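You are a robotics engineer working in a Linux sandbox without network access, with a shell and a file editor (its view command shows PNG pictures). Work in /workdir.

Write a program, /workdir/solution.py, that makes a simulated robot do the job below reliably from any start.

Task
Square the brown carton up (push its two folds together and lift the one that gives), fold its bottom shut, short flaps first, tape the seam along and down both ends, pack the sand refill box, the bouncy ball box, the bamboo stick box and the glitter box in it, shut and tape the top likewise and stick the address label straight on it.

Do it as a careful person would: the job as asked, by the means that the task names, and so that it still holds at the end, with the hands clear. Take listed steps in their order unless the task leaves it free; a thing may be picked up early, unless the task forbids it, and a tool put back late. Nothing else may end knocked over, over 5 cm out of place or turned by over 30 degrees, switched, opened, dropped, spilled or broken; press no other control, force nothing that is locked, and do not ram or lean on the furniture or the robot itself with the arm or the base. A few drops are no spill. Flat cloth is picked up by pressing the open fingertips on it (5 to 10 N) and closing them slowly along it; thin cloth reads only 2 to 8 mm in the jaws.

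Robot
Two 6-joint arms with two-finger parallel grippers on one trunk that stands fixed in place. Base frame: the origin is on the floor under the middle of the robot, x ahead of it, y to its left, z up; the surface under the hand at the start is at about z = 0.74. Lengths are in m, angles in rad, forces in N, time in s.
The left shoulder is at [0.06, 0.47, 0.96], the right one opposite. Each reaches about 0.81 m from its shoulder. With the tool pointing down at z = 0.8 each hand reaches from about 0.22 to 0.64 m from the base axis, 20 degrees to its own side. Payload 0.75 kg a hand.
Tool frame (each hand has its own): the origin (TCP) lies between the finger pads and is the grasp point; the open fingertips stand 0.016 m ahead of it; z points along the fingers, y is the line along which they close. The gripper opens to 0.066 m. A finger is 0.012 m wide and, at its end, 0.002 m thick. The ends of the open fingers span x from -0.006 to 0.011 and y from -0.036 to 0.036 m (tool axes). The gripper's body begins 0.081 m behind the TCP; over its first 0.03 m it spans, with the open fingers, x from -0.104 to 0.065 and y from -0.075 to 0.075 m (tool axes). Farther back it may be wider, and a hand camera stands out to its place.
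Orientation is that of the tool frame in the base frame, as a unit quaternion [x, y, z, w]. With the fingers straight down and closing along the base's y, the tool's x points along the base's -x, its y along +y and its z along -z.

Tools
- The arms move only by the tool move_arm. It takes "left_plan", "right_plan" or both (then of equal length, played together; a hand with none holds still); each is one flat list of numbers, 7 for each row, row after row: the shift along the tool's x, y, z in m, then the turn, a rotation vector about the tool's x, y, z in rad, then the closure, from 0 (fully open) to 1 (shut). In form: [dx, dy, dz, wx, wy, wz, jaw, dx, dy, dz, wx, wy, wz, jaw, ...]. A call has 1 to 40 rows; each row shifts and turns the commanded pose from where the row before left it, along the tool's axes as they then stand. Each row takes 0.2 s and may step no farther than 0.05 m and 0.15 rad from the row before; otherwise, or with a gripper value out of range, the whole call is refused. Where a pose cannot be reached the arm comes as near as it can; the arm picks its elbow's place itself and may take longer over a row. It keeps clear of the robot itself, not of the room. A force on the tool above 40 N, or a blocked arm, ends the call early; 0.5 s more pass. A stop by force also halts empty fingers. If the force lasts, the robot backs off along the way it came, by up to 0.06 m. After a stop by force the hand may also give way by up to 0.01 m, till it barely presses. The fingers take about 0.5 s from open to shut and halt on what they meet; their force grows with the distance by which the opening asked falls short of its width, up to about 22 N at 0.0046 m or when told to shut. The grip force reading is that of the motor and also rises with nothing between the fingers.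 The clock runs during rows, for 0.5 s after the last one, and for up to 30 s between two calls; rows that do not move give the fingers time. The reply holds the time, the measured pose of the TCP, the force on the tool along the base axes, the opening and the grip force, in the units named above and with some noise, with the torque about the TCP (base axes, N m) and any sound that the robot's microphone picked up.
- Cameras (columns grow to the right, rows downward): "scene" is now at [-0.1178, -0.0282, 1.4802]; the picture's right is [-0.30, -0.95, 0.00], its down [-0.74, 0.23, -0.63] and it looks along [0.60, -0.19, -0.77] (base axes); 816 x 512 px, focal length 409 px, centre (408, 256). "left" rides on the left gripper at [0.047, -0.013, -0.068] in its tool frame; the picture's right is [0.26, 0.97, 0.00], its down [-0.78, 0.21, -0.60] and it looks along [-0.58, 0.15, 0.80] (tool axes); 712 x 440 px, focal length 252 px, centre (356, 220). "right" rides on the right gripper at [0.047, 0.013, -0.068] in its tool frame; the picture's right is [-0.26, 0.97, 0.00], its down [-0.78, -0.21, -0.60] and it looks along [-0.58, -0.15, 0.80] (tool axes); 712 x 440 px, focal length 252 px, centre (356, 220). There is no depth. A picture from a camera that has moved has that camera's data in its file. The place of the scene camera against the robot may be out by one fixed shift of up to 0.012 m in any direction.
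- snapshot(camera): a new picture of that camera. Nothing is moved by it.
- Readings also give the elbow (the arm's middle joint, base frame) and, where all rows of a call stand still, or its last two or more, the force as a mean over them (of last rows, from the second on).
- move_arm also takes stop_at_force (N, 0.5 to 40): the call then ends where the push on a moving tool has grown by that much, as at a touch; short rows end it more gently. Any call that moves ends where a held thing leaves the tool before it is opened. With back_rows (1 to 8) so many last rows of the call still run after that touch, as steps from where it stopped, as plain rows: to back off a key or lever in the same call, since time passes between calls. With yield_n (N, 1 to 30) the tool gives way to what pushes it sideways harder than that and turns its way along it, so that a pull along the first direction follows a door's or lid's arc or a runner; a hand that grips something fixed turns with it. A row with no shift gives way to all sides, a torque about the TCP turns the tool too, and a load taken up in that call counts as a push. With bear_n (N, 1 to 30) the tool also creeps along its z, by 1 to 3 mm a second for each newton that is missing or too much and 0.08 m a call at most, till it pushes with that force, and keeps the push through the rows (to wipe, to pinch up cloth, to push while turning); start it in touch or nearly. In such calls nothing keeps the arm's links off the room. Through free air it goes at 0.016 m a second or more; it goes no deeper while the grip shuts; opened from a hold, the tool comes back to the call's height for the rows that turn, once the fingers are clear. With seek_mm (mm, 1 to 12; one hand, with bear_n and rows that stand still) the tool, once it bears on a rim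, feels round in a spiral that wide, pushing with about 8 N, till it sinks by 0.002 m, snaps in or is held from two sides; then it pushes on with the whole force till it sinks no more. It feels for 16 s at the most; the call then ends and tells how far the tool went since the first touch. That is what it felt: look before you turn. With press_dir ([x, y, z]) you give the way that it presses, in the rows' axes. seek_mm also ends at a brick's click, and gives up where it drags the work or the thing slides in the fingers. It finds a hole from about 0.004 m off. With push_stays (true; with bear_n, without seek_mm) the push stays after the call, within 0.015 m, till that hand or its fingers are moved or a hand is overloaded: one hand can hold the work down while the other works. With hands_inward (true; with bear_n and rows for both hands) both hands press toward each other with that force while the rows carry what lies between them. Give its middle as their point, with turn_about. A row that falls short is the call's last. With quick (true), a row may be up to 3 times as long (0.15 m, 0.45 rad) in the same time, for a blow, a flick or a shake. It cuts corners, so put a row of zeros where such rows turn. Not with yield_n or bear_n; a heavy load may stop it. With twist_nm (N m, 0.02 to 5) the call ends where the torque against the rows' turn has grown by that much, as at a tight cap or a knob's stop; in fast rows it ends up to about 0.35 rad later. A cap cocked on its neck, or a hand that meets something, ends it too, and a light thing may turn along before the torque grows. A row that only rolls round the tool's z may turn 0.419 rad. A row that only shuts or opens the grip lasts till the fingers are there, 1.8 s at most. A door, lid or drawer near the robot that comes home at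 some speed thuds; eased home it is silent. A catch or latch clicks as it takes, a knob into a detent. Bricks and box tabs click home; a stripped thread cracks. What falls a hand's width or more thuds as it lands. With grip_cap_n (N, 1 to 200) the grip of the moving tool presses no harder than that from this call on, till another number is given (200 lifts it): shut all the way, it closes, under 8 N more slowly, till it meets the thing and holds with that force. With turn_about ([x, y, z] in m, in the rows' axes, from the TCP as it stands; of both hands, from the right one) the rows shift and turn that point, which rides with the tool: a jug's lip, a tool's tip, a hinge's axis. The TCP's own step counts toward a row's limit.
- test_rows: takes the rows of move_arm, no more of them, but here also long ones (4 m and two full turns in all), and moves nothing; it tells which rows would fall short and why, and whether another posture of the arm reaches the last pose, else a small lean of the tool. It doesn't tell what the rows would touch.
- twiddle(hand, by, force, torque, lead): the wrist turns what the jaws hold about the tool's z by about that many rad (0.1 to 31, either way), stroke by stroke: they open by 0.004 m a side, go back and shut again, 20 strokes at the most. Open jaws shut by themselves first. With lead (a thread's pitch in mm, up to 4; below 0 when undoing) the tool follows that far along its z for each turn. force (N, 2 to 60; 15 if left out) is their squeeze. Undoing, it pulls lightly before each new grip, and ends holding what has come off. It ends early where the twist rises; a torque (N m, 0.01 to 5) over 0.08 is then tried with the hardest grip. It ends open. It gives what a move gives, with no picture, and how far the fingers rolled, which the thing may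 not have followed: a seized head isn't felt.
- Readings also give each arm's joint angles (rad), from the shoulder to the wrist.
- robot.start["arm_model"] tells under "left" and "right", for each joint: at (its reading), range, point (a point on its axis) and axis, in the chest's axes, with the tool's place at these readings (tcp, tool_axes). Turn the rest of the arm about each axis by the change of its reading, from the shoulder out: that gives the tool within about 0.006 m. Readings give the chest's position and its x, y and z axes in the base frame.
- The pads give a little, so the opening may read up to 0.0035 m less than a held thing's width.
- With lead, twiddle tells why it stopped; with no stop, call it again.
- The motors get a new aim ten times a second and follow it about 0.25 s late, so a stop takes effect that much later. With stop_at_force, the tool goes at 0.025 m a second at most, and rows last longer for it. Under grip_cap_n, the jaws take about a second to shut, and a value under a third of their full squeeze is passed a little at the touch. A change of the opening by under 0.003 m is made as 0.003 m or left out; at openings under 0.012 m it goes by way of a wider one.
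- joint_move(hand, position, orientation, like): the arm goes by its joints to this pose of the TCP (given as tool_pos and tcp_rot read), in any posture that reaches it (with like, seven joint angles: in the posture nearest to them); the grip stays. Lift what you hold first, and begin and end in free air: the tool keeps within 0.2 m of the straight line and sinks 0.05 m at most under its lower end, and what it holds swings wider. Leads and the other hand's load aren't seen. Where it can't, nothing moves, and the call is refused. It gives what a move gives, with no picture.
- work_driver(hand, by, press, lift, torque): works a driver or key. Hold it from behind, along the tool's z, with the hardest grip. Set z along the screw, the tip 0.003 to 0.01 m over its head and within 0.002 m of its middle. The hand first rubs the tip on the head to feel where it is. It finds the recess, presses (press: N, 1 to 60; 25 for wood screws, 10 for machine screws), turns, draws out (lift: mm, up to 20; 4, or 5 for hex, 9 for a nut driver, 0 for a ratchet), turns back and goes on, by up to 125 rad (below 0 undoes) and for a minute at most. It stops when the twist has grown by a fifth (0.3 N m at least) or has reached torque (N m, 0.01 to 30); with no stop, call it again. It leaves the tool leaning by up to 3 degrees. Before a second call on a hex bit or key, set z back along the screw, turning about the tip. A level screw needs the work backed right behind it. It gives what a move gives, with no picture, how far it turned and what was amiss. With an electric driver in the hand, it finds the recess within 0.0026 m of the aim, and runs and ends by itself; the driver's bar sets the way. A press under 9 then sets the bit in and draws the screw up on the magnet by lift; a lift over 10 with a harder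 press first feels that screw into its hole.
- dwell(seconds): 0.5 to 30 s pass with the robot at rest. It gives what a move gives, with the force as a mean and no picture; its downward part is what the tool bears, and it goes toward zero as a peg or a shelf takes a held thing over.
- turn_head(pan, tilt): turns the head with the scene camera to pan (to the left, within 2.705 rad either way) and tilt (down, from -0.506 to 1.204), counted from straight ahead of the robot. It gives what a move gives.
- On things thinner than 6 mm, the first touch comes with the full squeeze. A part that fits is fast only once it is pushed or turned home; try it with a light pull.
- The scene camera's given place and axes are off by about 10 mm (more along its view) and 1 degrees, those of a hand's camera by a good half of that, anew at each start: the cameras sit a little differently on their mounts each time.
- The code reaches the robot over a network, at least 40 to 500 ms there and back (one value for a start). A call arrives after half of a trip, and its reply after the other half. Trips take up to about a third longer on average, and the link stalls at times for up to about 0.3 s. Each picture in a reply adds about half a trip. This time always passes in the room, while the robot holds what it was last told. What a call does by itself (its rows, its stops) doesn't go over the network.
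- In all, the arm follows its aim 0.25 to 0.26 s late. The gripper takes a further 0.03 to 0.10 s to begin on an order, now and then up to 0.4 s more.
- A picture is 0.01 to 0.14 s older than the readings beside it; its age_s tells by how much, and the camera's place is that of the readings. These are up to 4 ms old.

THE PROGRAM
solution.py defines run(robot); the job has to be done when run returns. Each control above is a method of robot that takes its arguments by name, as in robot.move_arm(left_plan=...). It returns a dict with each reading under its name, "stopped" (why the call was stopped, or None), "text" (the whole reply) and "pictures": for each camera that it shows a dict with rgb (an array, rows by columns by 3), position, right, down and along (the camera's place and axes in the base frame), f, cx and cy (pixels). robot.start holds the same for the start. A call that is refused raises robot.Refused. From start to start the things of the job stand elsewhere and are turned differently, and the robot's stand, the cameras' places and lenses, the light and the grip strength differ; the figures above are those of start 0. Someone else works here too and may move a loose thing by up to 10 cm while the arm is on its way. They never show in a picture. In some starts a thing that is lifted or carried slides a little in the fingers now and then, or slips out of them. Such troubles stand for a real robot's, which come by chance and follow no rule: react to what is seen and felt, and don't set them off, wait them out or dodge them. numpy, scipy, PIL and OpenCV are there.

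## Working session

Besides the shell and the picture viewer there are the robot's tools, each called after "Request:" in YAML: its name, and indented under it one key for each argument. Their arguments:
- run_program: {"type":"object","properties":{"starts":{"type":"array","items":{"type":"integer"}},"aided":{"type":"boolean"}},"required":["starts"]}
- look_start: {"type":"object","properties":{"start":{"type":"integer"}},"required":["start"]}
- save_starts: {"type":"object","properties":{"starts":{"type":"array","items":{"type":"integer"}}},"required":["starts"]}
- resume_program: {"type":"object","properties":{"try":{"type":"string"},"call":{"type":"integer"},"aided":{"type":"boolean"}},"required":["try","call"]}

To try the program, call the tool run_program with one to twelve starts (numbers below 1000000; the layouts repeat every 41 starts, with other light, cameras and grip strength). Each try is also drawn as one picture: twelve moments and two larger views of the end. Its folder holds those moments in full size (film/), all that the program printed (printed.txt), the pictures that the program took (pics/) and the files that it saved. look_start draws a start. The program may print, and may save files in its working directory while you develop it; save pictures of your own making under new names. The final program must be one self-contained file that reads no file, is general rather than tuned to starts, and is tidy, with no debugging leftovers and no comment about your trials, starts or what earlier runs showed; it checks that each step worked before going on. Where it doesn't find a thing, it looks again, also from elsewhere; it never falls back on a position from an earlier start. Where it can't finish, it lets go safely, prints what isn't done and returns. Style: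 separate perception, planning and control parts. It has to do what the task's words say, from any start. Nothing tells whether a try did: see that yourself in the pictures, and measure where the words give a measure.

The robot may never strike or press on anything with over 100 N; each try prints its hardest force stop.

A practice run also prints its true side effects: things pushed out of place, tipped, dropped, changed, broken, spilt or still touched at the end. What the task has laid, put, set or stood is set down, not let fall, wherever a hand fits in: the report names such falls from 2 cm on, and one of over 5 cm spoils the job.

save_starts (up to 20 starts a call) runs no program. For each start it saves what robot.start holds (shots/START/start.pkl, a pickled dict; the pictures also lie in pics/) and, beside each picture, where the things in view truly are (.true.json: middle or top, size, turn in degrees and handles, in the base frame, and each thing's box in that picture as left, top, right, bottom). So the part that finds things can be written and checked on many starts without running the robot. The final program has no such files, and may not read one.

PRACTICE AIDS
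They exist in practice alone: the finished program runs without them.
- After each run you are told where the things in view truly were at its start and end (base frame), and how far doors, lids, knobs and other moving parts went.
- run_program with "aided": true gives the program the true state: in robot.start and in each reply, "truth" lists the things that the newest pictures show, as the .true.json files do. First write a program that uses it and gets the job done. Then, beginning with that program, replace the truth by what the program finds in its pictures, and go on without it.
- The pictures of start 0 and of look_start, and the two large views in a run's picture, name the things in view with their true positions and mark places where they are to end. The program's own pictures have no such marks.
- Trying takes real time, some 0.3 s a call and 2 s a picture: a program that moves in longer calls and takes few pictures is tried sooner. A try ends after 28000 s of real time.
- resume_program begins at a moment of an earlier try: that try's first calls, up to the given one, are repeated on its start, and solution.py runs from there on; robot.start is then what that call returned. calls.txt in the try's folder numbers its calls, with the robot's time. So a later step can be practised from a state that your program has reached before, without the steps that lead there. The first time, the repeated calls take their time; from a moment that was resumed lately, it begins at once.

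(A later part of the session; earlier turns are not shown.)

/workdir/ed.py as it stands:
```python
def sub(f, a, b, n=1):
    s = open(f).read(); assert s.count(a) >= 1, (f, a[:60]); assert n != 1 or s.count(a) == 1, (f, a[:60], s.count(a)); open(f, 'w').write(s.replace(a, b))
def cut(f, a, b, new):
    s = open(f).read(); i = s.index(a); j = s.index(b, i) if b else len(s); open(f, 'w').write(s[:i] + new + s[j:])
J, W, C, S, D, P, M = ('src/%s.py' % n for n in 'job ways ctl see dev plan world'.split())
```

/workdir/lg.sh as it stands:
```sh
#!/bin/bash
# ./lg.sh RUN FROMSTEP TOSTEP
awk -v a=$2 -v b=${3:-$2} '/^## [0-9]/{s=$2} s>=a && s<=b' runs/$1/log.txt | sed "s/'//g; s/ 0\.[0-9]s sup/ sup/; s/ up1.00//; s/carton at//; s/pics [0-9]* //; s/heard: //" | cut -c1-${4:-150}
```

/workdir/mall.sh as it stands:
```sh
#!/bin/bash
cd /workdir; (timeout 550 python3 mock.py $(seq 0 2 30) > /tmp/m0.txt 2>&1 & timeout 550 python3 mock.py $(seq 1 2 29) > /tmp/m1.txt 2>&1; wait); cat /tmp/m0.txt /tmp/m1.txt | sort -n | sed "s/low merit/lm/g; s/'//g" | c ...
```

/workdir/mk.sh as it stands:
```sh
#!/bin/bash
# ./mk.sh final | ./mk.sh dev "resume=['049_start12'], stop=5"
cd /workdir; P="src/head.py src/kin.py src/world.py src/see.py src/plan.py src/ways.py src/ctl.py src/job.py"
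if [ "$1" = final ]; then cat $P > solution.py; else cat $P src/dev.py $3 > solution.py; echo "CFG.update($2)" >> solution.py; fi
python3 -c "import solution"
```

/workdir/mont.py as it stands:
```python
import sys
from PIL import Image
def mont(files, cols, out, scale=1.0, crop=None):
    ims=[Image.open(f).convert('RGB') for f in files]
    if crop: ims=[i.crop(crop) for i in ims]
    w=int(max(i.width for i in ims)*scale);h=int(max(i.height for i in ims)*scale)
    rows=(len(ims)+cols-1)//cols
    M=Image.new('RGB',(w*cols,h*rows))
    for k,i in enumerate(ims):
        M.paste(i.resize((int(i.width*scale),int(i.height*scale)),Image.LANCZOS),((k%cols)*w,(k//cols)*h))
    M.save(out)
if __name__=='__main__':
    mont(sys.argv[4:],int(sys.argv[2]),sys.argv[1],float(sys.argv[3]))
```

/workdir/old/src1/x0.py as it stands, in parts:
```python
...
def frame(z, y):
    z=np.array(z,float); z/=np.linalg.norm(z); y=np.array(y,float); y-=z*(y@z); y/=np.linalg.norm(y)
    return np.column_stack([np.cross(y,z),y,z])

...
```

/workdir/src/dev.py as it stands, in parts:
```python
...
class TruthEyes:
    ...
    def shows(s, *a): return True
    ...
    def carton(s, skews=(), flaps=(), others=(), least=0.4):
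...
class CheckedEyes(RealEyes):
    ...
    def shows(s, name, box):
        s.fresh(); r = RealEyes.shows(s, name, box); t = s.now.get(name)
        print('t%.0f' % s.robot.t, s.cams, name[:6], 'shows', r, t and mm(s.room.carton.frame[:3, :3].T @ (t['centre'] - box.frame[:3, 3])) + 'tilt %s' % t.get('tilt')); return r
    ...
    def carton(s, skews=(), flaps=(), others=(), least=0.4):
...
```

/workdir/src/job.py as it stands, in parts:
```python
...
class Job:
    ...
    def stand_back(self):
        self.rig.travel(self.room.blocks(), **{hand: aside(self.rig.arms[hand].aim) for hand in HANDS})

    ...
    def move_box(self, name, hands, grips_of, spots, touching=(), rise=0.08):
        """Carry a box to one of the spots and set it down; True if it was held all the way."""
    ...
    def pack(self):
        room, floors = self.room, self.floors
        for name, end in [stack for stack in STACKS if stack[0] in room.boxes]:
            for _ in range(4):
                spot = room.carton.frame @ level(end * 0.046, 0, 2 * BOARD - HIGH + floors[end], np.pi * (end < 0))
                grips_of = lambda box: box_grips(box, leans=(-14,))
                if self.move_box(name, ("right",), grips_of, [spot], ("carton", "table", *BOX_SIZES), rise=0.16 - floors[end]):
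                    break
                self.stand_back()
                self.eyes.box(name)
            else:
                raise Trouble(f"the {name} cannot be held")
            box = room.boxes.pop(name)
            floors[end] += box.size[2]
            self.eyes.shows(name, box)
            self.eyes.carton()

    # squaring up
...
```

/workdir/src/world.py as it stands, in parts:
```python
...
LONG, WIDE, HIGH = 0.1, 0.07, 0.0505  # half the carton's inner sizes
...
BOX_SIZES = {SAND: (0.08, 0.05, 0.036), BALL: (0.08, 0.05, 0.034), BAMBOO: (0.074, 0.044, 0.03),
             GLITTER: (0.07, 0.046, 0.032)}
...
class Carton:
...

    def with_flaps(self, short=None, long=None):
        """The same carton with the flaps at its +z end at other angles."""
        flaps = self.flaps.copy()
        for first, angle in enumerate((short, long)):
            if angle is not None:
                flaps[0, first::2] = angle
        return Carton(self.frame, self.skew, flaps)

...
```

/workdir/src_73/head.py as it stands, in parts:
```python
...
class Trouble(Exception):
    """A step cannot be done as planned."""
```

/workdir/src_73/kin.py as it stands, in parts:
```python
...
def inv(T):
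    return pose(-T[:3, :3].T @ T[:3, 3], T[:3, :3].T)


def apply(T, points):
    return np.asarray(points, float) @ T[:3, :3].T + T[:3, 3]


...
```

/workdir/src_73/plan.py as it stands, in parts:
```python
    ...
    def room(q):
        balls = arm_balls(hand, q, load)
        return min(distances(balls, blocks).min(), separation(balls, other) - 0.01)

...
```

Request:
run_program:
  starts: [2,20,22,27]
  aided: true

```text
start 2: the program ran to its end; ended at 151 s after 106 calls; force stops 0; side effects: none; picture: runs/077_start2/film.png
truly, at the start (base frame, m): brown carton middle [0.412, -0.105, 0.742], turned -88.0 degrees; sand refill box middle [0.318, 0.062, 0.758], turned -174.0 degrees; brown carton inside top [0.367, -0.106, 0.813], turned -88.0 degrees; bouncy ball box middle [0.434, 0.172, 0.757], turned -14.0 degrees; bamboo stick box middle [0.302, 0.164, 0.755], turned -118.0 degrees; glitter box middle [0.577, -0.014, 0.756], turned 128.0 degrees; address label middle [0.59, 0.136, 0.815], turned -58.0 degrees; brown carton left bottom flap middle [0.328, -0.078, 0.748], turned to 0.0 degrees (shut 90.0, open 0.0); brown carton front bottom flap middle [0.325, -0.108, 0.742], turned to 0.0 degrees (shut 90.0, open 0.0); brown carton back bottom flap middle [0.331, -0.248, 0.751], turned to 0.0 degrees (shut 90.0, open 0.0); brown carton left wall middle [0.41, -0.074, 0.748], turned to 2.0 degrees (shut 90.0, open 0.0); brown carton back wall middle [0.418, -0.244, 0.751], turned to 178.0 degrees (shut 90.0, open 0.0); brown carton left top flap middle [0.493, -0.071, 0.748], turned to 0.0 degrees (shut 90.0, open 0.0); label feeder middle [0.612, 0.149, 0.777], turned -58.0 degrees; brown carton front top flap middle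 [0.498, -0.101, 0.742], turned to 0.0 degrees (shut 90.0, open 0.0); brown carton back top flap middle [0.504, -0.241, 0.751], turned to 0.0 degrees (shut 90.0, open 0.0)
truly, at the end (base frame, m): sand refill box middle [0.314, 0.08, 0.758], turned -167.0 degrees; brown carton inside top [0.367, -0.103, 0.813], turned -87.0 degrees; bouncy ball box middle [0.434, 0.172, 0.757], turned -14.0 degrees; bamboo stick box middle [0.302, 0.164, 0.755], turned -118.0 degrees; glitter box middle [0.577, -0.014, 0.756], turned 128.0 degrees; address label middle [0.419, -0.172, 0.753], turned -141.0 degrees; red tape gun middle [0.444, -0.443, 0.769], turned 6.0 degrees; brown carton back bottom flap middle [0.333, -0.245, 0.75], turned to 0.1 degrees (shut 90.0, open 0.0); brown carton back wall middle [0.419, -0.24, 0.751], turned to 178.0 degrees (shut 90.0, open 0.0); brown carton back top flap middle [0.506, -0.235, 0.75], turned to 0.2 degrees (shut 90.0, open 0.0); brown carton front bottom flap middle [0.325, -0.105, 0.742], turned to 0.2 degrees (shut 90.0, open 0.0); brown carton left bottom flap middle [0.328, -0.075, 0.748], turned to 0.0 degrees (shut 90.0, open 0.0); brown carton left wall middle [0.41, -0.07, 0.748], turned to 2.0 degrees (shut 90.0, open 0.0)
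truly, parts that move: brown carton left bottom flap turns from 90 (shut) to 0 (open) degrees: 0 at the start, 0 to 0 on the way, 0 at the end; brown carton front bottom flap turns from 90 (shut) to 0 (open) degrees: 0 at the start, 0 to 0.2 on the way, 0.2 at the end; brown carton back bottom flap turns from 90 (shut) to 0 (open) degrees: 0 at the start, 0 to 0.1 on the way, 0.1 at the end; brown carton left wall turns from 90 (shut) to 0 (open) degrees: 2 at the start, 2 to 2 on the way, 2 at the end; brown carton back wall turns from 90 (shut) to 0 (open) degrees: 178 at the start, 178 to 178 on the way, 178 at the end; brown carton left top flap turns from 90 (shut) to 0 (open) degrees: 0 at the start, 0 to 0 on the way, 0 at the end; brown carton front top flap turns from 90 (shut) to 0 (open) degrees: 0 at the start, 0 to 0.1 on the way, 0.1 at the end; brown carton back top flap turns from 90 (shut) to 0 (open) degrees: 0 at the start, 0 to 0.2 on the way, 0.2 at the end

start 20: the program ran to its end; ended at 129 s after 98 calls; force stops 0; side effects: none; picture: runs/077_start20/film.png
truly, at the start (base frame, m): brown carton middle [0.376, -0.074, 0.742], turned -87.0 degrees; sand refill box middle [0.634, -0.065, 0.758], turned -53.0 degrees; brown carton inside top [0.331, -0.077, 0.813], turned -87.0 degrees; bouncy ball box middle [0.342, 0.167, 0.757], turned -75.0 degrees; bamboo stick box middle [0.352, 0.07, 0.755], turned -87.0 degrees; glitter box middle [0.473, 0.121, 0.756], turned -63.0 degrees; address label middle [0.6, 0.137, 0.815], turned -89.0 degrees; brown carton back bottom flap middle [0.297, -0.219, 0.751], turned to 0.0 degrees (shut 90.0, open 0.0); brown carton back wall middle [0.383, -0.214, 0.751], turned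 to 178.0 degrees (shut 90.0, open 0.0); brown carton front bottom flap middle [0.29, -0.079, 0.742], turned to 0.0 degrees (shut 90.0, open 0.0); brown carton left bottom flap middle [0.292, -0.048, 0.748], turned to 0.0 degrees (shut 90.0, open 0.0); brown carton left wall middle [0.374, -0.044, 0.748], turned to 2.0 degrees (shut 90.0, open 0.0); brown carton back top flap middle [0.469, -0.21, 0.751], turned to 0.0 degrees (shut 90.0, open 0.0); brown carton front top flap middle [0.462, -0.07, 0.742], turned to 0.0 degrees (shut 90.0, open 0.0); brown carton left top flap middle [0.457, -0.04, 0.748], turned to 0.0 degrees (shut 90.0, open 0.0); label feeder middle [0.626, 0.137, 0.777], turned -89.0 degrees
truly, at the end (base frame, m): sand refill box middle [0.634, -0.065, 0.758], turned -53.0 degrees; brown carton inside top [0.33, -0.074, 0.813], turned -86.0 degrees; bouncy ball box middle [0.342, 0.167, 0.757], turned -75.0 degrees; bamboo stick box middle [0.352, 0.07, 0.755], turned -87.0 degrees; glitter box middle [0.473, 0.121, 0.756], turned -63.0 degrees; address label middle [0.379, -0.142, 0.753], turned -140.0 degrees; brown carton right bottom flap middle [0.302, -0.246, 0.744], turned to 0.0 degrees (shut 90.0, open 0.0); red tape gun middle [0.516, -0.447, 0.769], turned 17.0 degrees; brown carton back bottom flap middle [0.297, -0.217, 0.75], turned to 0.1 degrees (shut 90.0, open 0.0); brown carton back wall middle [0.383, -0.211, 0.751], turned to 178.0 degrees (shut 90.0, open 0.0); brown carton back top flap middle [0.469, -0.206, 0.751], turned to 0.0 degrees (shut 90.0, open 0.0); brown carton front bottom flap middle [0.288, -0.077, 0.742], turned to 0.1 degrees (shut 90.0, open 0.0)
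truly, parts that move: brown carton back bottom flap turns from 90 (shut) to 0 (open) degrees: 0 at the start, 0 to 0.1 on the way, 0.1 at the end; brown carton back wall turns from 90 (shut) to 0 (open) degrees: 178 at the start, 178 to 178 on the way, 178 at the end; brown carton front bottom flap turns from 90 (shut) to 0 (open) degrees: 0 at the start, 0 to 0.1 on the way, 0.1 at the end; brown carton left bottom flap turns from 90 (shut) to 0 (open) degrees: 0 at the start, 0 to 0.3 on the way, 0.2 at the end; brown carton left wall turns from 90 (shut) to 0 (open) degrees: 2 at the start, 2 to 2 on the way, 2 at the end; brown carton back top flap turns from 90 (shut) to 0 (open) degrees: 0 at the start, 0 to 0 on the way, 0 at the end; brown carton front top flap turns from 90 (shut) to 0 (open) degrees: 0 at the start, 0 to 0.1 on the way, 0.1 at the end; brown carton left top flap turns from 90 (shut) to 0 (open) degrees: 0 at the start, 0 to 0 on the way, 0 at the end

start 22: the program ran to its end; ended at 163 s after 108 calls; force stops 0; side effects: none; picture: runs/077_start22/film.png
truly, at the start (base frame, m): brown carton middle [0.378, -0.146, 0.742], turned -97.0 degrees; sand refill box middle [0.311, 0.119, 0.758], turned 158.0 degrees; brown carton inside top [0.334, -0.141, 0.813], turned -97.0 degrees; bouncy ball box middle [0.417, 0.136, 0.757], turned -129.0 degrees; bamboo stick box middle [0.311, 0.026, 0.755], turned 85.0 degrees; glitter box middle [0.41, 0.037, 0.756], turned -89.0 degrees; address label middle [0.53, 0.062, 0.815], turned -91.0 degrees; brown carton left wall middle [0.382, -0.116, 0.748], turned to 2.0 degrees (shut 90.0, open 0.0); brown carton back wall middle [0.362, -0.285, 0.751], turned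 to 178.0 degrees (shut 90.0, open 0.0); brown carton left top flap middle [0.464, -0.125, 0.748], turned to 0.0 degrees (shut 90.0, open 0.0); brown carton front top flap middle [0.464, -0.156, 0.742], turned to 0.0 degrees (shut 90.0, open 0.0); brown carton left bottom flap middle [0.3, -0.106, 0.748], turned to 0.0 degrees (shut 90.0, open 0.0); brown carton front bottom flap middle [0.293, -0.136, 0.742], turned to 0.0 degrees (shut 90.0, open 0.0); brown carton back top flap middle [0.448, -0.295, 0.751], turned to 0.0 degrees (shut 90.0, open 0.0); brown carton back bottom flap middle [0.276, -0.275, 0.751], turned to 0.0 degrees (shut 90.0, open 0.0); carton leaflet middle [0.699, -0.233, 0.873], turned -91.0 degrees
truly, at the end (base frame, m): sand refill box middle [0.311, 0.119, 0.758], turned 158.0 degrees; brown carton inside top [0.334, -0.137, 0.813], turned -97.0 degrees; bouncy ball box middle [0.417, 0.136, 0.757], turned -129.0 degrees; bamboo stick box middle [0.31, 0.029, 0.755], turned 89.0 degrees; glitter box middle [0.41, 0.037, 0.756], turned -89.0 degrees; address label middle [0.371, -0.211, 0.753], turned -174.0 degrees; brown carton back top flap middle [0.447, -0.292, 0.751], turned to 0.0 degrees (shut 90.0, open 0.0); brown carton back wall middle [0.362, -0.282, 0.751], turned to 178.0 degrees (shut 90.0, open 0.0); red tape gun middle [0.526, -0.531, 0.769], turned 1.0 degrees; brown carton back bottom flap middle [0.276, -0.271, 0.751], turned to 0.0 degrees (shut 90.0, open 0.0); carton leaflet middle [0.699, -0.233, 0.873], turned -91.0 degrees; brown carton front top flap middle [0.464, -0.153, 0.742], turned to 0.1 degrees (shut 90.0, open 0.0); brown carton left top flap middle [0.463, -0.122, 0.748], turned to 0.0 degrees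 (shut 90.0, open 0.0); brown carton left wall middle [0.382, -0.113, 0.748], turned to 2.0 degrees (shut 90.0, open 0.0)
truly, parts that move: brown carton left wall turns from 90 (shut) to 0 (open) degrees: 2 at the start, 2 to 2 on the way, 2 at the end; brown carton back wall turns from 90 (shut) to 0 (open) degrees: 178 at the start, 178 to 178 on the way, 178 at the end; brown carton left top flap turns from 90 (shut) to 0 (open) degrees: 0 at the start, 0 to 0 on the way, 0 at the end; brown carton front top flap turns from 90 (shut) to 0 (open) degrees: 0 at the start, 0 to 0.1 on the way, 0.1 at the end; brown carton left bottom flap turns from 90 (shut) to 0 (open) degrees: 0 at the start, 0 to 0 on the way, 0 at the end; brown carton front bottom flap turns from 90 (shut) to 0 (open) degrees: 0 at the start, 0 to 0.1 on the way, 0.1 at the end; brown carton back top flap turns from 90 (shut) to 0 (open) degrees: 0 at the start, 0 to 0 on the way, 0 at the end; brown carton back bottom flap turns from 90 (shut) to 0 (open) degrees: 0 at the start, 0 to 0 on the way, 0 at the end

start 27: the program ran to its end; ended at 131 s after 101 calls; force stops 0; side effects: none; picture: runs/077_start27/film.png
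truly, at the start (base frame, m): brown carton middle [0.399, -0.07, 0.742], turned -106.0 degrees; sand refill box middle [0.332, 0.252, 0.758], turned 69.0 degrees; brown carton inside top [0.356, -0.057, 0.813], turned -106.0 degrees; bouncy ball box middle [0.447, 0.2, 0.757], turned -52.0 degrees; bamboo stick box middle [0.32, 0.142, 0.755], turned -123.0 degrees; glitter box middle [0.462, 0.105, 0.756], turned -83.0 degrees; address label middle [0.591, 0.214, 0.815], turned -109.0 degrees; brown carton left bottom flap middle [0.328, -0.018, 0.748], turned to 0.0 degrees (shut 90.0, open 0.0); brown carton front bottom flap middle [0.316, -0.046, 0.742], turned to 0.0 degrees (shut 90.0, open 0.0); brown carton back bottom flap middle [0.276, -0.18, 0.751], turned to 0.0 degrees (shut 90.0, open 0.0); brown carton left wall middle [0.407, -0.041, 0.748], turned to 2.0 degrees (shut 90.0, open 0.0); brown carton back wall middle [0.359, -0.204, 0.751], turned to 178.0 degrees (shut 90.0, open 0.0); brown carton left top flap middle [0.486, -0.065, 0.748], turned to 0.0 degrees (shut 90.0, open 0.0); brown carton front top flap middle [0.482, -0.095, 0.742], turned to 0.0 degrees (shut 90.0, open 0.0); brown carton back top flap middle [0.442, -0.229, 0.751], turned to 0.0 degrees (shut 90.0, open 0.0); label feeder middle [0.616, 0.205, 0.777], turned -109.0 degrees
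truly, at the end (base frame, m): sand refill box middle [0.332, 0.252, 0.758], turned 69.0 degrees; brown carton inside top [0.356, -0.054, 0.813], turned -106.0 degrees; bouncy ball box middle [0.447, 0.2, 0.757], turned -52.0 degrees; bamboo stick box middle [0.32, 0.142, 0.755], turned -123.0 degrees; glitter box middle [0.462, 0.105, 0.756], turned -83.0 degrees; address label middle [0.375, -0.129, 0.753], turned -141.0 degrees; red tape gun middle [0.427, -0.434, 0.769], turned 1.0 degrees; brown carton right top flap middle [0.431, -0.252, 0.744], turned to 0.2 degrees (shut 90.0, open 0.0); brown carton right wall middle [0.352, -0.23, 0.744], turned to 2.0 degrees (shut 90.0, open 0.0); brown carton back wall middle [0.36, -0.201, 0.751], turned to 178.0 degrees (shut 90.0, open 0.0); brown carton back top flap middle [0.443, -0.224, 0.751], turned to 0.0 degrees (shut 90.0, open 0.0); brown carton right bottom flap middle [0.273, -0.207, 0.744], turned to 0.0 degrees (shut 90.0, open 0.0); brown carton back bottom flap middle [0.277, -0.177, 0.75], turned to 0.1 degrees (shut 90.0, open 0.0); yellow face cloth middle [0.511, -0.674, 0.755], its own corners [[0.469, -0.673, 0.742], [0.468, -0.784, 0.745], [0.561, -0.784, 0.743], [0.6, -0.638, 0.743]], 47% lying open; brown carton front top flap middle [0.482, -0.09, 0.742], turned to 0.2 degrees (shut 90.0, open 0.0)
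truly, parts that move: brown carton left bottom flap turns from 90 (shut) to 0 (open) degrees: 0 at the start, 0 to 0 on the way, 0 at the end; brown carton front bottom flap turns from 90 (shut) to 0 (open) degrees: 0 at the start, 0 to 0.1 on the way, 0.1 at the end; brown carton back bottom flap turns from 90 (shut) to 0 (open) degrees: 0 at the start, 0 to 0.1 on the way, 0.1 at the end; brown carton left wall turns from 90 (shut) to 0 (open) degrees: 2 at the start, 2 to 2 on the way, 2 at the end; brown carton back wall turns from 90 (shut) to 0 (open) degrees: 178 at the start, 178 to 178 on the way, 178 at the end; brown carton left top flap turns from 90 (shut) to 0 (open) degrees: 0 at the start, 0 to 0 on the way, 0 at the end; brown carton front top flap turns from 90 (shut) to 0 (open) degrees: 0 at the start, 0 to 0.2 on the way, 0.2 at the end; brown carton back top flap turns from 90 (shut) to 0 (open) degrees: 0 at the start, 0 to 0 on the way, 0 at the end
```

```bash
cd /workdir; for n in 2 20 22 27; do echo == $n; grep -E "place|label in|label on|TROUB|STOP|heard|done" runs/077_start$n/log.txt | cut -c1-200; done; sed -n '/label in hand/,$p' runs/077_start22/log.txt | cut -c1-200; python3 - <<'E'
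import glob
from mont import mont
fs=[]
for n in (2,22):
    S=sorted(glob.glob(f'runs/077_start{n}/pics/*_scene.png'),key=lambda s:int(s.split('/')[-1].split('_')[0]))
    L=sorted(glob.glob(f'runs/077_start{n}/pics/*_left.png'),key=lambda s:int(s.split('/')[-1].split('_')[0]))
    fs+=L[-14:-6]
mont(fs,4,'/tmp/m.png',1.1,(200,20,560,330))
fs=[sorted(glob.glob(f'runs/077_start{n}/pics/*_scene.png'),key=lambda s:int(s.split('/')[-1].split('_')[0]))[-1] for n in (2,20,22,27)]
mont(fs,4,'/tmp/m2.png',1.8,(310,130,530,320))
E
```

```text
== 2
place 0.5954910751494511 [421 -170 699] 128.0
t98 label in hand 3.8 true 3.9[47 -6 -12] tilt 31
t150 s label on [0 -4 3]1.0 true [-0 3 4]1.0 tilt 0
## done t150 call 106 real 277
== 20
place 0.8264162218962103 [378 -145 699] 128.0
t77 label in hand -0.1 true 0.8[45 1 -12] tilt 31
t129 s label on [2 -1 3]0.7 true [2 -2 4]2.0 tilt 0
## done t129 call 98 real 242
== 22
place 0.705224589542317 [363 -218 699] 95.0
t98 label in hand -0.6 true 1.1[42 6 -13] tilt 31
t162 s label on [4 -1 3]0.9 true [6 -8 4]1.0 tilt 0
## done t162 call 108 real 298
== 27
place 0.7877549221567279 [377 -135 699] 128.0
t78 label in hand -1.0 true 0.1[42 -0 -10] tilt 31
t130 s label on [8 -2 3]0.8 true [6 -2 4]1.0 tilt 0
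## done t130 call 101 real 242
t98 label in hand -0.6 true 1.1[42 6 -13] tilt 31
  t100.5 l[359 -189 846]e[-2 4 -23]F[9 -13 -8]o0 r[370 -314 810]e[-2 3 0]F[1 -1 4]o54 [([0.369, -0.225, 0.822], -174.0, 32, [0.076, 0.114, 0.0])]
  t102.2 l[361 -190 850]e[-1 3 -19]F[-0 2 -8]o0 r[372 -318 810]e[-0 -0 1]F[-10 -1 1]o54 [([0.371, -0.226, 0.827], -174.0, 32, [0.076, 0.114, 0.0])]
  t104.0 l[362 -193 866]e[1 0 -3]F[3 -3 -7]o0 r[372 -318 810]e[0 -1 1]F[-9 -1 2]o54 [([0.372, -0.229, 0.844], -173.0, 31, [0.076, 0.114, 0.0])]
  t110.0 l[360 -173 767]e[1 -3 7]F[-4 8 10]o0 r[374 -318 811]e[2 -1 2]F[-5 -0 2]o54 [([0.371, -0.215, 0.763], -173.0, 1, [0.076, 0.114, 0.0])]
  t112.2 l[360 -174 767]e[1 -3 8]F[-3 5 8]o0 r[369 -255 764]e[3 -1 1]F[-7 -4 4]o54 [([0.371, -0.215, 0.763], -173.0, 1, [0.076, 0.114, 0.0])]
  t117.5 l[361 -174 767]e[1 -3 8]F[-2 3 8]o0 r[364 -220 754]e[5 1 10]F[-2 -2 16]o54 [([0.371, -0.215, 0.763], -174.0, 0, [0.076, 0.114, 0.0])]
  t119.7 l[360 -173 762]e[1 -2 3]F[-2 3 5]o13 r[364 -220 754]e[5 1 10]F[-1 -2 16]o54 [([0.37, -0.213, 0.758], -173.0, 0, [0.076, 0.114, 0.0])]
  t123.6 l[352 -88 813]e[0 0 -3]F[7 -11 -9]o13 r[364 -220 754]e[5 1 10]F[-1 -2 17]o54 [([0.37, -0.212, 0.753], -173.0, 0, [0.076, 0.114, 0.0])]
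  t125.7 l[351 -88 814]e[0 1 -2]F[5 -11 -9]o13 r[364 -221 763]e[0 -3 1]F[0 0 -7]o54 [([0.37, -0.212, 0.753], -173.0, 0, [0.076, 0.114, 0.0])]
  t127.4 l[351 -88 814]e[0 1 -2]F[6 -8 -8]o13 r[365 -209 763]e[2 -3 1]F[-8 -6 3]o54 [([0.37, -0.212, 0.753], -173.0, 0, [0.076, 0.114, 0.0])]
  t136.0 l[351 -88 816]e[0 1 -0]F[4 -6 -7]o13 r[359 -159 761]e[1 -1 -1]F[1 -1 -7]o54 [([0.371, -0.211, 0.753], -173.0, 0, [0.076, 0.114, 0.0])]
  t137.9 l[351 -88 817]e[0 1 0]F[4 -5 -7]o13 r[359 -159 762]e[1 -0 -1]F[2 1 -6]o20 [([0.371, -0.211, 0.753], -173.0, 0, [0.076, 0.114, 0.0])]
  t154.4 l[352 -88 820]e[1 1 3]F[3 -5 -4]o13 r[371 -268 764]e[3 -2 2]F[1 2 -8]o20 [([0.371, -0.211, 0.753], -174.0, 0, [0.076, 0.114, 0.0])]
  t156.3 l[352 -88 820]e[0 1 4]F[2 -5 -4]o13 r[368 -271 818]e[0 -3 -2]F[-3 1 -8]o20 [([0.371, -0.211, 0.753], -174.0, 0, [0.076, 0.114, 0.0])]
  t161.7 l[469 367 1206]e[-1 -1 1]F[10 0 3]o13 r[428 -387 1082]e[4 -5 -0]F[6 1 -2]o20 [([0.371, -0.211, 0.753], -174.0, 0, [0.076, 0.114, 0.0])]
t162 s label on [4 -1 3]0.9 true [6 -8 4]1.0 tilt 0
## done t162 call 108 real 298
```

View /tmp/m.png

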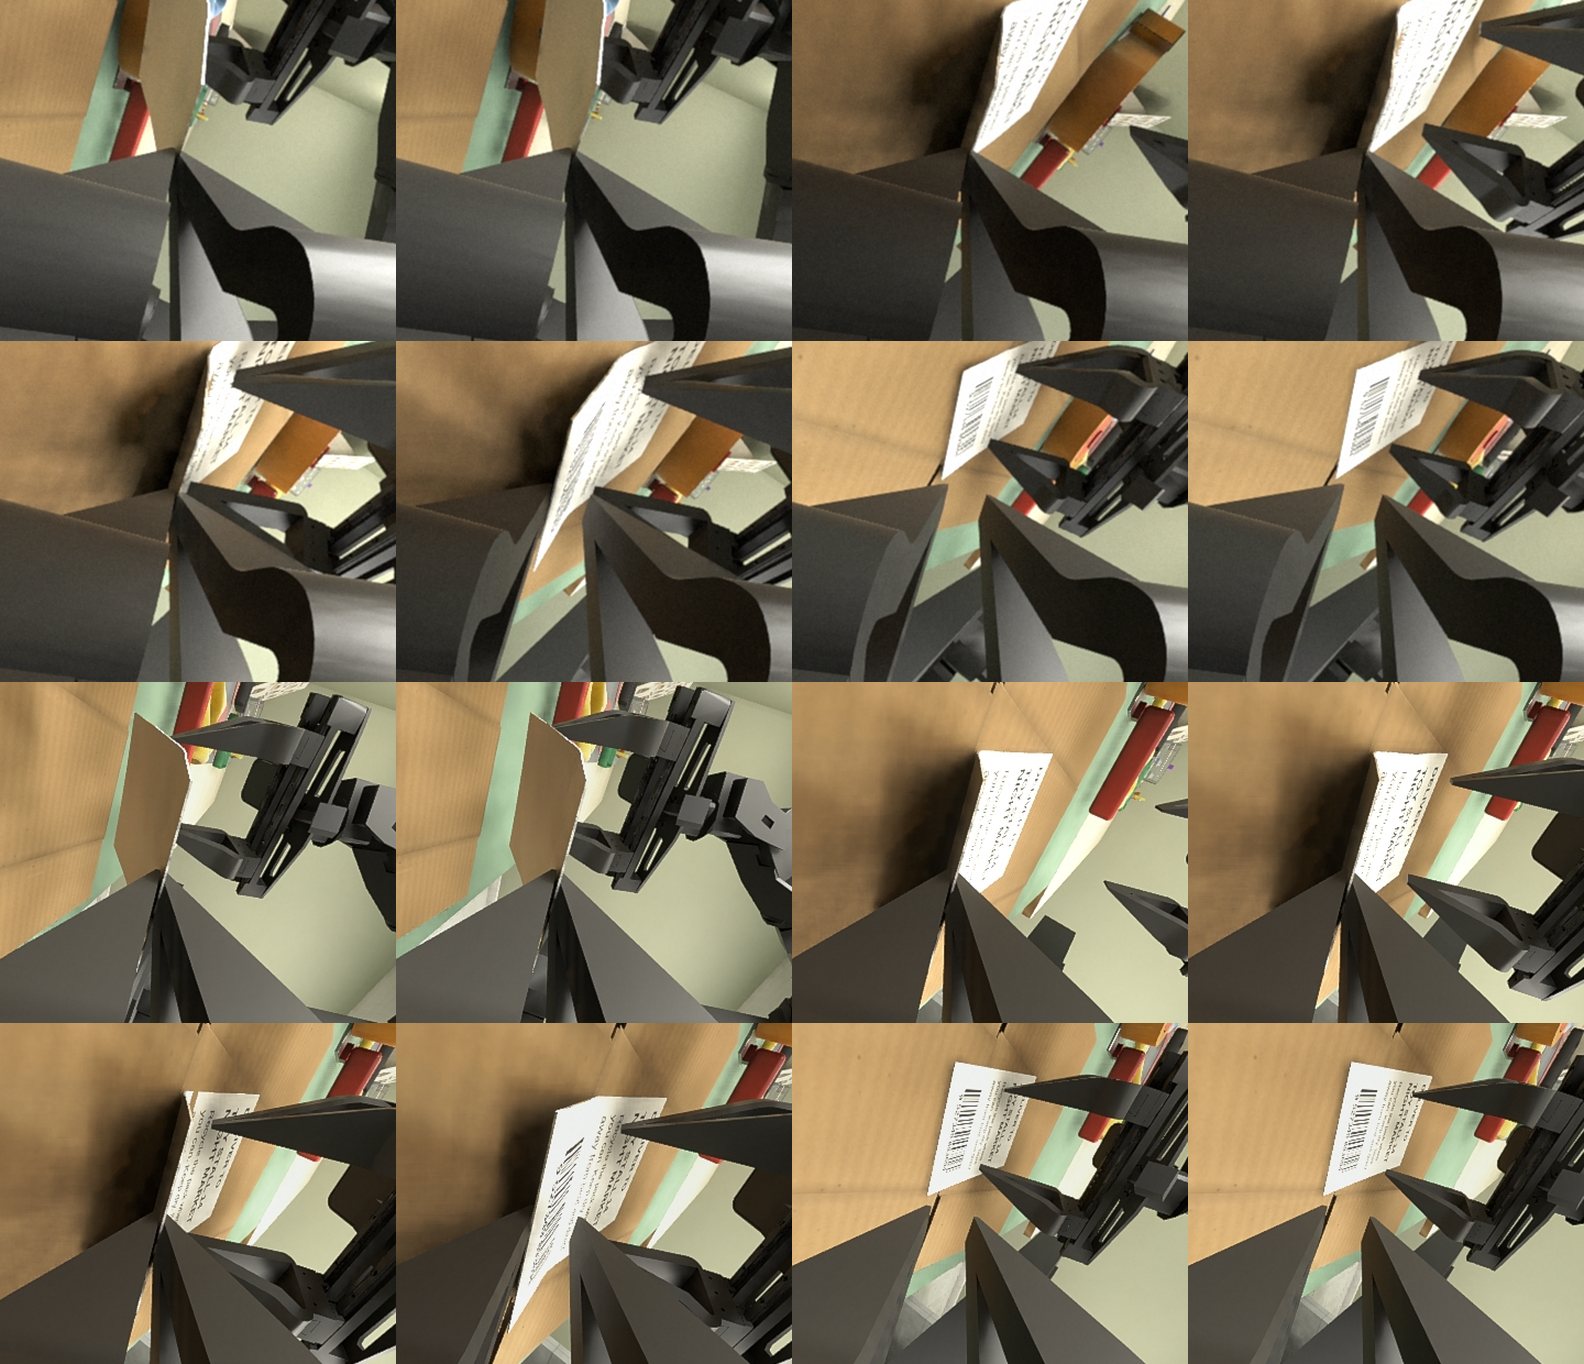

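View /tmp/m2.png

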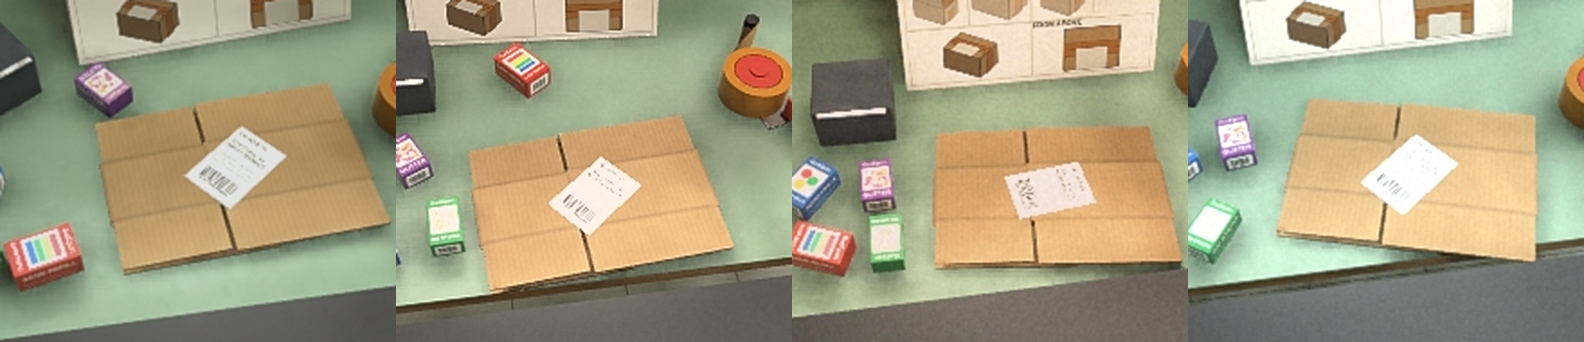

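```bash
cd /workdir; cp -r src src_77; ./mk.sh dev "truth=True"; time ./mall.sh
```

```text
0 t 779 
1 t 798 
2 t 781 
3 t 777 
4 t 784 
5 t 788 
6 t 779 6:lm {left: 0.44} | 13:lm {left: 0.31}
7 t 781 
8 t 812 1:nudged left [-30 0]
9 t 800 1:nudged left [-30 0]
10 t 789 
11 t 776 
12 t 785 
13 t 786 
14 t 776 
15 t 783 1:nudged left [-30 0]
16 t 787 1:lm {left: 0.4}
17 t 783 
18 t 778 
19 t 781 
20 t 793 1:lm {right: 0.36} | 1:nudged right [-30 0]
21 t 781 
22 t 777 3:lm {left: 0.43, right: 1.0} | 12:lm {left: 0.4, right: 0.5}
23 t 792 1:lm {right: 0.35}
24 t 786 
25 t 776 
26 t 784 6:lm {left: 0.44} | 13:lm {left: 0.31}
27 t 779 
28 t 803 0:!! UNREACHABLE left call 1 row 0 [ 0.353 -0.004 0.996] [-0. 0. -1.]
29 t 781 
30 t 797 
real	1m7.578s
user	2m8.025s
sys	0m0.373s
```

```bash
cd /workdir; grep -h "shows" runs/073_start*/log.txt | cut -c1-80 | column -c 200; grep -E "TROUBLE|left the tool" runs/073_start*/log.txt | cut -c1-190
```

```text
runs/073_start0/log.txt:!! TROUBLE t69 make room the sand refill box is not in sight ['move_box:1886', 'box:2616', 'box:870', 'followed:2585', 'followed:847']
runs/073_start0/log.txt:   t220.7 STOP stopped in row 5 (right hand): the held thing left the tool; the commanded pose is now the measured one
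runs/073_start0/log.txt:!! TROUBLE t732 tape the top the tape gun has slipped in the fingers []
runs/073_start0/log.txt:!! TROUBLE t847 tape the top the tape does not hold in one strip []
runs/073_start0/log.txt:!! TROUBLE t955 tape the top the tape does not hold in one strip []
runs/073_start1/log.txt:   t236.5 STOP stopped in row 10 (right hand): the held thing left the tool; the commanded pose is now the measured one
runs/073_start1/log.txt:!! TROUBLE t846 tape the top the tape does not hold in one strip []
runs/073_start1/log.txt:!! TROUBLE t957 tape the top the tape does not hold in one strip []
runs/073_start1/log.txt:!! TROUBLE t1069 tape the top the tape does not hold in one strip []
runs/073_start10/log.txt:   t231.3 STOP stopped in row 10 (right hand): the held thing left the tool; the commanded pose is now the measured one
runs/073_start10/log.txt:!! TROUBLE t445 put the tape gun back the right hand cannot work at [ 0.48 -0.5   0.82] ['put_gun_back:2265', 'reach:1852', 'begin:1744']
runs/073_start10/log.txt:!! TROUBLE t455 put the tape gun back the right hand cannot work at [ 0.48 -0.5   0.82] ['put_gun_back:2265', 'reach:1852', 'begin:1744']
runs/073_start10/log.txt:!! TROUBLE t461 put the tape gun back the right hand cannot work at [ 0.48 -0.5   0.82] ['put_gun_back:2265', 'reach:1852', 'begin:1744']
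runs/073_start11/log.txt:   t287.5 STOP stopped in row 10 (right hand): the held thing left the tool; the commanded pose is now the measured one
runs/073_start11/log.txt:!! TROUBLE t860 tape the top the tape does not hold in one strip []
runs/073_start11/log.txt:!! TROUBLE t967 tape the top the tape does not hold in one strip []
runs/073_start11/log.txt:!! TROUBLE t1076 tape the top the tape does not hold in one strip []
runs/073_start2/log.txt:   t141.1 STOP stopped in row 7 (right hand): the held thing left the tool; the commanded pose is now the measured one
runs/073_start2/log.txt:   t221.8 STOP stopped in row 10 (right hand): the held thing left the tool; the commanded pose is now the measured one
runs/073_start2/log.txt:!! TROUBLE t775 tape the top the tape does not hold in one strip []
runs/073_start2/log.txt:!! TROUBLE t880 tape the top the tape does not hold in one strip []
runs/073_start2/log.txt:!! TROUBLE t981 tape the top the tape does not hold in one strip []
runs/073_start3/log.txt:!! TROUBLE t812 tape the top the tape does not hold in one strip []
runs/073_start3/log.txt:!! TROUBLE t926 tape the top the tape does not hold in one strip []
runs/073_start3/log.txt:!! TROUBLE t977 tape the top the tape gun has slipped in the fingers []
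runs/073_start4/log.txt:!! TROUBLE t882 tape the top the tape does not hold in one strip []
runs/073_start4/log.txt:!! TROUBLE t999 tape the top the tape does not hold in one strip []
runs/073_start4/log.txt:!! TROUBLE t1120 tape the top the tape does not hold in one strip []
runs/073_start5/log.txt:   t252.0 STOP stopped in row 8 (right hand): the held thing left the tool; the commanded pose is now the measured one
runs/073_start5/log.txt:   t253.1 STOP stopped (right hand): the held thing left the tool; the commanded pose is now the measured one
runs/073_start5/log.txt:!! TROUBLE t948 tape the top the tape does not hold in one strip []
runs/073_start5/log.txt:!! TROUBLE t1077 tape the top the tape does not hold in one strip []
runs/073_start5/log.txt:!! TROUBLE t1202 tape the top the tape does not hold in one strip []
runs/073_start6/log.txt:   t259.0 STOP stopped in row 10 (right hand): the held thing left the tool; the commanded pose is now the measured one
runs/073_start6/log.txt:!! TROUBLE t473 tape the bottom the tape does not hold in one strip []
runs/073_start6/log.txt:!! TROUBLE t589 tape the bottom the tape does not hold in one strip []
runs/073_start6/log.txt:!! TROUBLE t1167 tape the top the tape does not hold in one strip []
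runs/073_start6/log.txt:!! TROUBLE t1285 tape the top the tape does not hold in one strip []
runs/073_start6/log.txt:!! TROUBLE t1406 tape the top the tape does not hold in one strip []
runs/073_start7/log.txt:   t220.1 STOP stopped in row 10 (right hand): the held thing left the tool; the commanded pose is now the measured one
runs/073_start7/log.txt:!! TROUBLE t806 tape the top the tape does not hold in one strip []
runs/073_start7/log.txt:!! TROUBLE t915 tape the top the tape does not hold in one strip []
runs/073_start7/log.txt:!! TROUBLE t1025 tape the top the tape does not hold in one strip []
runs/073_start8/log.txt:   t231.6 STOP stopped in row 10 (right hand): the held thing left the tool; the commanded pose is now the measured one
runs/073_start8/log.txt:!! TROUBLE t484 turn the carton over the carton does not turn over []
runs/073_start8/log.txt:!! TROUBLE t517 turn the carton over the carton does not turn over []
runs/073_start8/log.txt:!! TROUBLE t551 turn the carton over the carton does not turn over []
runs/073_start9/log.txt:   t342.8 STOP stopped in row 8 (right hand): the held thing left the tool; the commanded pose is now the measured one
runs/073_start9/log.txt:!! TROUBLE t351 tape the bottom the tape gun has slipped in the fingers []
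runs/073_start9/log.txt:!! TROUBLE t386 tape the bottom the tape gun has slipped in the fingers []
runs/073_start9/log.txt:!! TROUBLE t429 tape the bottom the tape gun has slipped in the fingers []bash: column: command not found
```

```bash
cd /workdir; grep -h "shows" runs/073_start*/log.txt | cut -c1-60 | paste - - - - ; ./lg.sh 073_start6 4 6 170 | head -90
```

```text
t533 sr sand r shows True [-2 -2 -2]tilt 0	t559 sr bouncy shows True [-2 1 -2]tilt 0	t582 sr bamboo shows True [-2 1 -2]tilt 0	t606 sr glitte shows True [-1 -0 -2]tilt 0
t563 sr sand r shows True [-1 0 -2]tilt 0	t588 sr bouncy shows True [-1 -1 -2]tilt 0	t617 sr bamboo shows True [1 4 -2]tilt 0	t646 sr glitte shows True [1 3 -2]tilt 0
t589 sr sand r shows True [6 -1 -2]tilt 0	t613 sr bouncy shows True [-4 0 -2]tilt 0	t641 sr bamboo shows True [-2 2 -2]tilt 0	t668 sr glitte shows True [-2 2 -2]tilt 0
t512 sr sand r shows True [7 7 -2]tilt 0	t535 sr bouncy shows True [-2 8 -2]tilt 0	t560 sr bamboo shows True [-2 8 -2]tilt 0	t586 sr glitte shows True [1 10 -2]tilt 0
t533 sr sand r shows True [2 5 -2]tilt 0	t558 sr bouncy shows True [-4 2 -2]tilt 0	t587 sr bamboo shows True [-4 3 -2]tilt 0	t616 sr glitte shows True [4 5 -2]tilt 0
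t584 sr sand r shows True [8 -5 -2]tilt 0	t614 sr bouncy shows True [3 -5 -2]tilt 0	t642 sr bamboo shows True [4 -4 -2]tilt 0	t672 sr glitte shows True [-1 -6 -2]tilt 0
t617 sr sand r shows True [2 6 -2]tilt 0	t647 sr bouncy shows True [-2 3 -2]tilt 0	t680 sr bamboo shows True [-0 -0 -2]tilt 0	t712 sr glitte shows True [1 2 -2]tilt 0
t824 sr sand r shows True [0 -6 -2]tilt 0	t854 sr bouncy shows True [0 -8 -2]tilt 0	t881 sr bamboo shows True [-4 -6 -2]tilt 0	t908 sr glitte shows True [-2 -7 -2]tilt 0
t531 sr sand r shows True [-3 -3 -2]tilt 0	t554 sr bouncy shows True [-6 -0 -2]tilt 0	t581 sr bamboo shows True [-2 -1 -2]tilt 0	t608 sr glitte shows True [-5 -1 -2]tilt 0
## 4 fold the bottoms short flaps: t313 call 174 real 560
t322 slr sup0.93 [391 -116 862] yaw132 th87 fl[-0 0 0 0] err [-5 1 -1]-0.6 th1 [1 1 -0 -0] 
t339 slr sup0.92 [393 -117 861] yaw135 th87 fl[70 -2 74 -1] err [-6 1 -1]0.0 th-0 [-1 1 -2 -2] 
## 5 fold the bottoms long flaps: t339 call 187 real 619
t347 slr sup0.84 [393 -117 861] yaw135 th87 fl[70 -2 74 -1] err [-4 1 -1]0.6 th0 [-1 -2 0 -0] 
t382 slr sup0.67 [397 -111 861] yaw141 th87 fl[89 52 88 35] err [-5 1 -1]-2.1 th0 [-7 -4 -3 -1] 
## 6 tape the bottom: t382 call 210 real 715
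t389 sr sup0.85 gun moved [1 -1 0]0.5 err [-4 -0 0]-0.2
t408 sl sup0.74 [396 -111 861] yaw141 th87 fl[89 52 88 35] err [-4 0 -1]-0.6 th0 [-7 -2 -2 -3] 
t408 gun in hand: tilt 38.2 at [50 -0 2] o22 f33 true tilt 38.8 (world 89) roller off [-6 4 -5]
t419 roll [-150 -33] [-63 0 0] at [-148 2 -39] sh0 defl [2 2 -13] [-12 2 57] 0
t421 roll [-126 -42] [-63 0 0] at [-127 2 -47] sh0 defl [-0 3 -15] [-12 2 57] 0
   t422.2 rip
t422 roll [-116 -42] [-63 10 0] at [-113 6 -36] sh0 defl [-16 3 -13] [-9 5 55] 1
t424 roll [-116 -29] [-63 10 0] at [-111 3 -33] sh0 defl [-14 4 -20] [-10 4 55] 0
   t425.1 rip
t425 roll [-116 -16] [-63 10 0] at [-111 1 -18] sh0 defl [-14 5 -20] [-10 4 55] 1
   t426.5 rip
t426 roll [-116 -2] [-63 10 0] at [-110 1 -2] sh0 defl [-13 5 -20] [-10 4 55] 1
t428 roll [-116 -2] [-63 3 0] at [-115 -5 0] sh0 defl [-5 2 -14] [-11 3 56] 0
t431 roll [-100 19] [-10 0 0] at [-100 -3 19] sh-1 defl [0 3 -13] [-12 2 58] 0
t432 roll [-92 19] [-3 0 0] at [-91 -2 19] sh-1 defl [1 2 -13] [-12 3 58] 0
   t435.4 rip, rip
t435 roll [-45 14] [2 0 -8] at [-47 4 14] sh-1 defl [-1 -3 5] [-12 3 57] 2
   t451.5 rip
t452 roll [0 14] [8 0 -8] at [-1 2 14] sh-1 defl [-2 -3 4] [-4 1 23] 1
   t453.7 rip
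t454 roll [50 14] [15 0 -8] at [45 -0 14] sh-1 defl [-6 -3 3] [-4 1 23] 1
   t455.7 rip
t456 roll [96 14] [24 0 -8] at [95 -0 13] sh-1 defl [-8 -1 3] [-4 1 23] 1
t460 roll [126 -4] [62 0 0] at [131 -1 -5] sh-1 defl [0 5 -14] [-8 3 41] 0
   t461.7 rip
t462 roll [116 -4] [62 -9 0] at [111 4 -0] sh-1 defl [17 4 -19] [-9 3 44] 1
   t463.1 rip
t463 roll [116 -18] [62 -9 0] at [109 1 -15] sh-1 defl [15 3 -18] [-9 4 44] 1
   t464.6 rip
t465 roll [116 -32] [62 -9 0] at [109 0 -31] sh-1 defl [15 3 -17] [-9 4 44] 1
t466 roll [116 -47] [62 -9 0] at [108 1 -46] sh-1 defl [14 4 -16] [-8 4 44] 0
   t470.4 snap
t470 roll [170 80] [30 0 0] at [176 -2 74] sh-1 defl [4 7 -14] [-7 2 42] 0
t473 sl sup0.76 [396 -114 861] yaw141 th87 fl[90 90 90 90] err [-4 0 -1]0.4 th-1 [-4 -20 -0 0] BAD
!! TROUBLE t473 tape the bottom the tape does not hold in one strip []
t490 sr sup0.85 gun moved [6 -11 0]14.9 err [-5 1 0]0.7
t500 s sup0.83 [396 -114 861] yaw141 th87 fl[90 90 90 90] err [-3 1 -1]-0.6 th-1 [-4 -20 -3 -0] 
t500 s sup0.93 gun moved [-1 1 0]-0.5 err [-6 2 0]0.2
t500 s sup0.90 sand r [-17 -56 851] moved [-0 -1 0]-0.2 err [-3 2 0]-0.2
t500 s sup0.89 bamboo [-12 41 848] moved [5 6 0]0.7 err [-4 3 0]-0.3
t500 s sup0.77 bouncy [80 -56 850] moved [-1 -1 0]-0.0 err [-4 1 0]-1.0
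t500 s sup0.78 glitte [81 35 849] moved [0 -0 0]-1.0 err [-5 3 0]-0.0
t507 sr sup0.85 gun moved [2 -1 0]0.6 err [-5 0 0]0.7
t523 sl sup0.78 [396 -114 861] yaw141 th87 fl[90 90 90 90] err [-3 1 -1]-0.7 th-0 [-4 -20 -10 -1] 
t523 gun in hand: tilt 37.9 at [51 -0 1] o22 f33 true tilt 38.1 (world 89) roller off [-6 4 -4]
t534 roll [-150 -33] [-63 0 0] at [-148 4 -43] sh0 defl [2 4 -17] [-13 2 58] 0
t536 roll [-126 -42] [-63 0 0] at [-127 -0 -43] sh0 defl [0 2 -14] [-13 2 58] 0
   t537.3 rip
t537 roll [-116 -42] [-63 10 0] at [-110 5 -37] sh0 defl [-13 3 -14] [-10 4 55] 1
   t538.7 rip
t539 roll [-116 -29] [-63 10 0] at [-110 2 -26] sh0 defl [-13 3 -13] [-11 4 55] 1
t540 roll [-116 -16] [-63 10 0] at [-110 2 -19] sh0 defl [-12 4 -18] [-11 3 55] 0
   t541.5 rip
t542 roll [-116 -2] [-63 10 0] at [-109 0 -4] sh0 defl [-12 4 -19] [-11 3 55] 1
t543 roll [-116 -2] [-63 3 0] at [-113 -5 -2] sh0 defl [-3 2 -14] [-14 1 57] 0
t546 roll [-100 19] [-10 0 0] at [-100 -2 20] sh1 defl [1 3 -12] [-13 2 58] 0
t548 roll [-92 19] [-3 0 0] at [-92 -0 19] sh1 defl [1 4 -12] [-13 2 58] 0
   t550.6 rip, rip
t551 roll [-45 14] [2 0 -8] at [-47 5 14] sh1 defl [-1 -2 5] [-13 2 58] 2
   t566.9 rip
t567 roll [0 14] [8 0 -8] at [-3 1 14] sh1 defl [-3 -3 5] [-5 -1 24] 1
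   t569.1 rip
t569 roll [50 14] [15 0 -8] at [45 -1 13] sh1 defl [-7 -2 4] [-5 -1 24] 1
   t571.1 rip
t571 roll [96 14] [24 0 -8] at [96 -1 13] sh1 defl [-8 -2 3] [-5 -1 24] 1
t576 roll [126 -4] [62 0 0] at [133 -1 -5] sh1 defl [2 5 -13] [-9 1 42] 0
   t577.1 rip
t577 roll [116 -4] [62 -9 0] at [109 3 -2] sh1 defl [15 3 -19] [-8 3 45] 1
   t578.5 rip
t578 roll [116 -18] [62 -9 0] at [107 2 -14] sh1 defl [14 4 -16] [-8 3 45] 1
   t579.9 rip
t580 roll [116 -32] [62 -9 0] at [107 1 -30] sh1 defl [14 4 -15] [-8 3 45] 1
t581 roll [116 -47] [62 -9 0] at [107 0 -47] sh1 defl [14 4 -15] [-8 3 45] 0
   t585.7 snap
t586 roll [170 80] [30 0 0] at [174 -6 73] sh1 defl [3 3 -14] [-8 2 42] 0
t589 sl sup0.78 [396 -113 861] yaw141 th87 fl[90 90 90 90] err [-4 1 -1]0.4 th-1 [-3 -21 -0 4] BAD
!! TROUBLE t589 tape the bottom the tape does not hold in one strip []
t606 sr sup0.86 gun moved [4 -12 0]14.5 err [-5 0 0]0.3
t616 s sup0.84 [396 -113 861] yaw141 th87 fl[90 90 90 90] err [-3 1 -1]-0.6 th-0 [-3 -20 -3 3] 
t616 s sup0.95 gun moved [-1 1 0]-0.5 err [-6 1 0]-0.2
t616 s sup0.90 sand r [-17 -56 851] moved [-0 -0 0]-0.1 err [-3 2 0]-0.3
t616 s sup0.89 bamboo [-12 41 848] moved [-0 -0 0]0.0 err [-4 3 0]-0.3
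t616 s sup0.77 bouncy [80 -56 850] moved [-0 -0 0]0.1 err [-4 1 0]-0.9
```

```bash
cd /workdir; cat > e_.py <<'E'
from ed import *
sub(J,'''                if self.move_box(name, ("right",), grips_of, [spot], ("carton", "table", *BOX_SIZES), rise=0.16 - floors[end]):
                    break
                self.stand_back()
                self.eyes.box(name)
            else:
                raise Trouble(f"the {name} cannot be held")
            box = room.boxes.pop(name)
            floors[end] += box.size[2]
            self.eyes.shows(name, box)
            self.eyes.carton()
''','''                carried = self.move_box(name, ("right",), grips_of, [spot], ("carton", "table", *BOX_SIZES), rise=0.16 - floors[end])
                if carried and self.eyes.shows(name, room.boxes[name]):
                    break
                self.stand_back()
                if room.carton.contains(self.eyes.box(name).frame[:3, 3]):
                    break
            else:
                raise Trouble(f"the {name} cannot be held")
            floors[end] += room.boxes.pop(name).size[2]
            self.eyes.carton()
''')
sub(M,'''    def with_flaps(self''','''    def contains(self, point):
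        return (np.abs(apply(inv(self.frame), point)) < (LONG, WIDE, HIGH)).all()

    def with_flaps(self''')
E
python3 e_.py; ./mk.sh dev "truth=True"; timeout 100 python3 mock.py 2; ./mk.sh dev "watch=2600"
```

```text
2 t 781 
```

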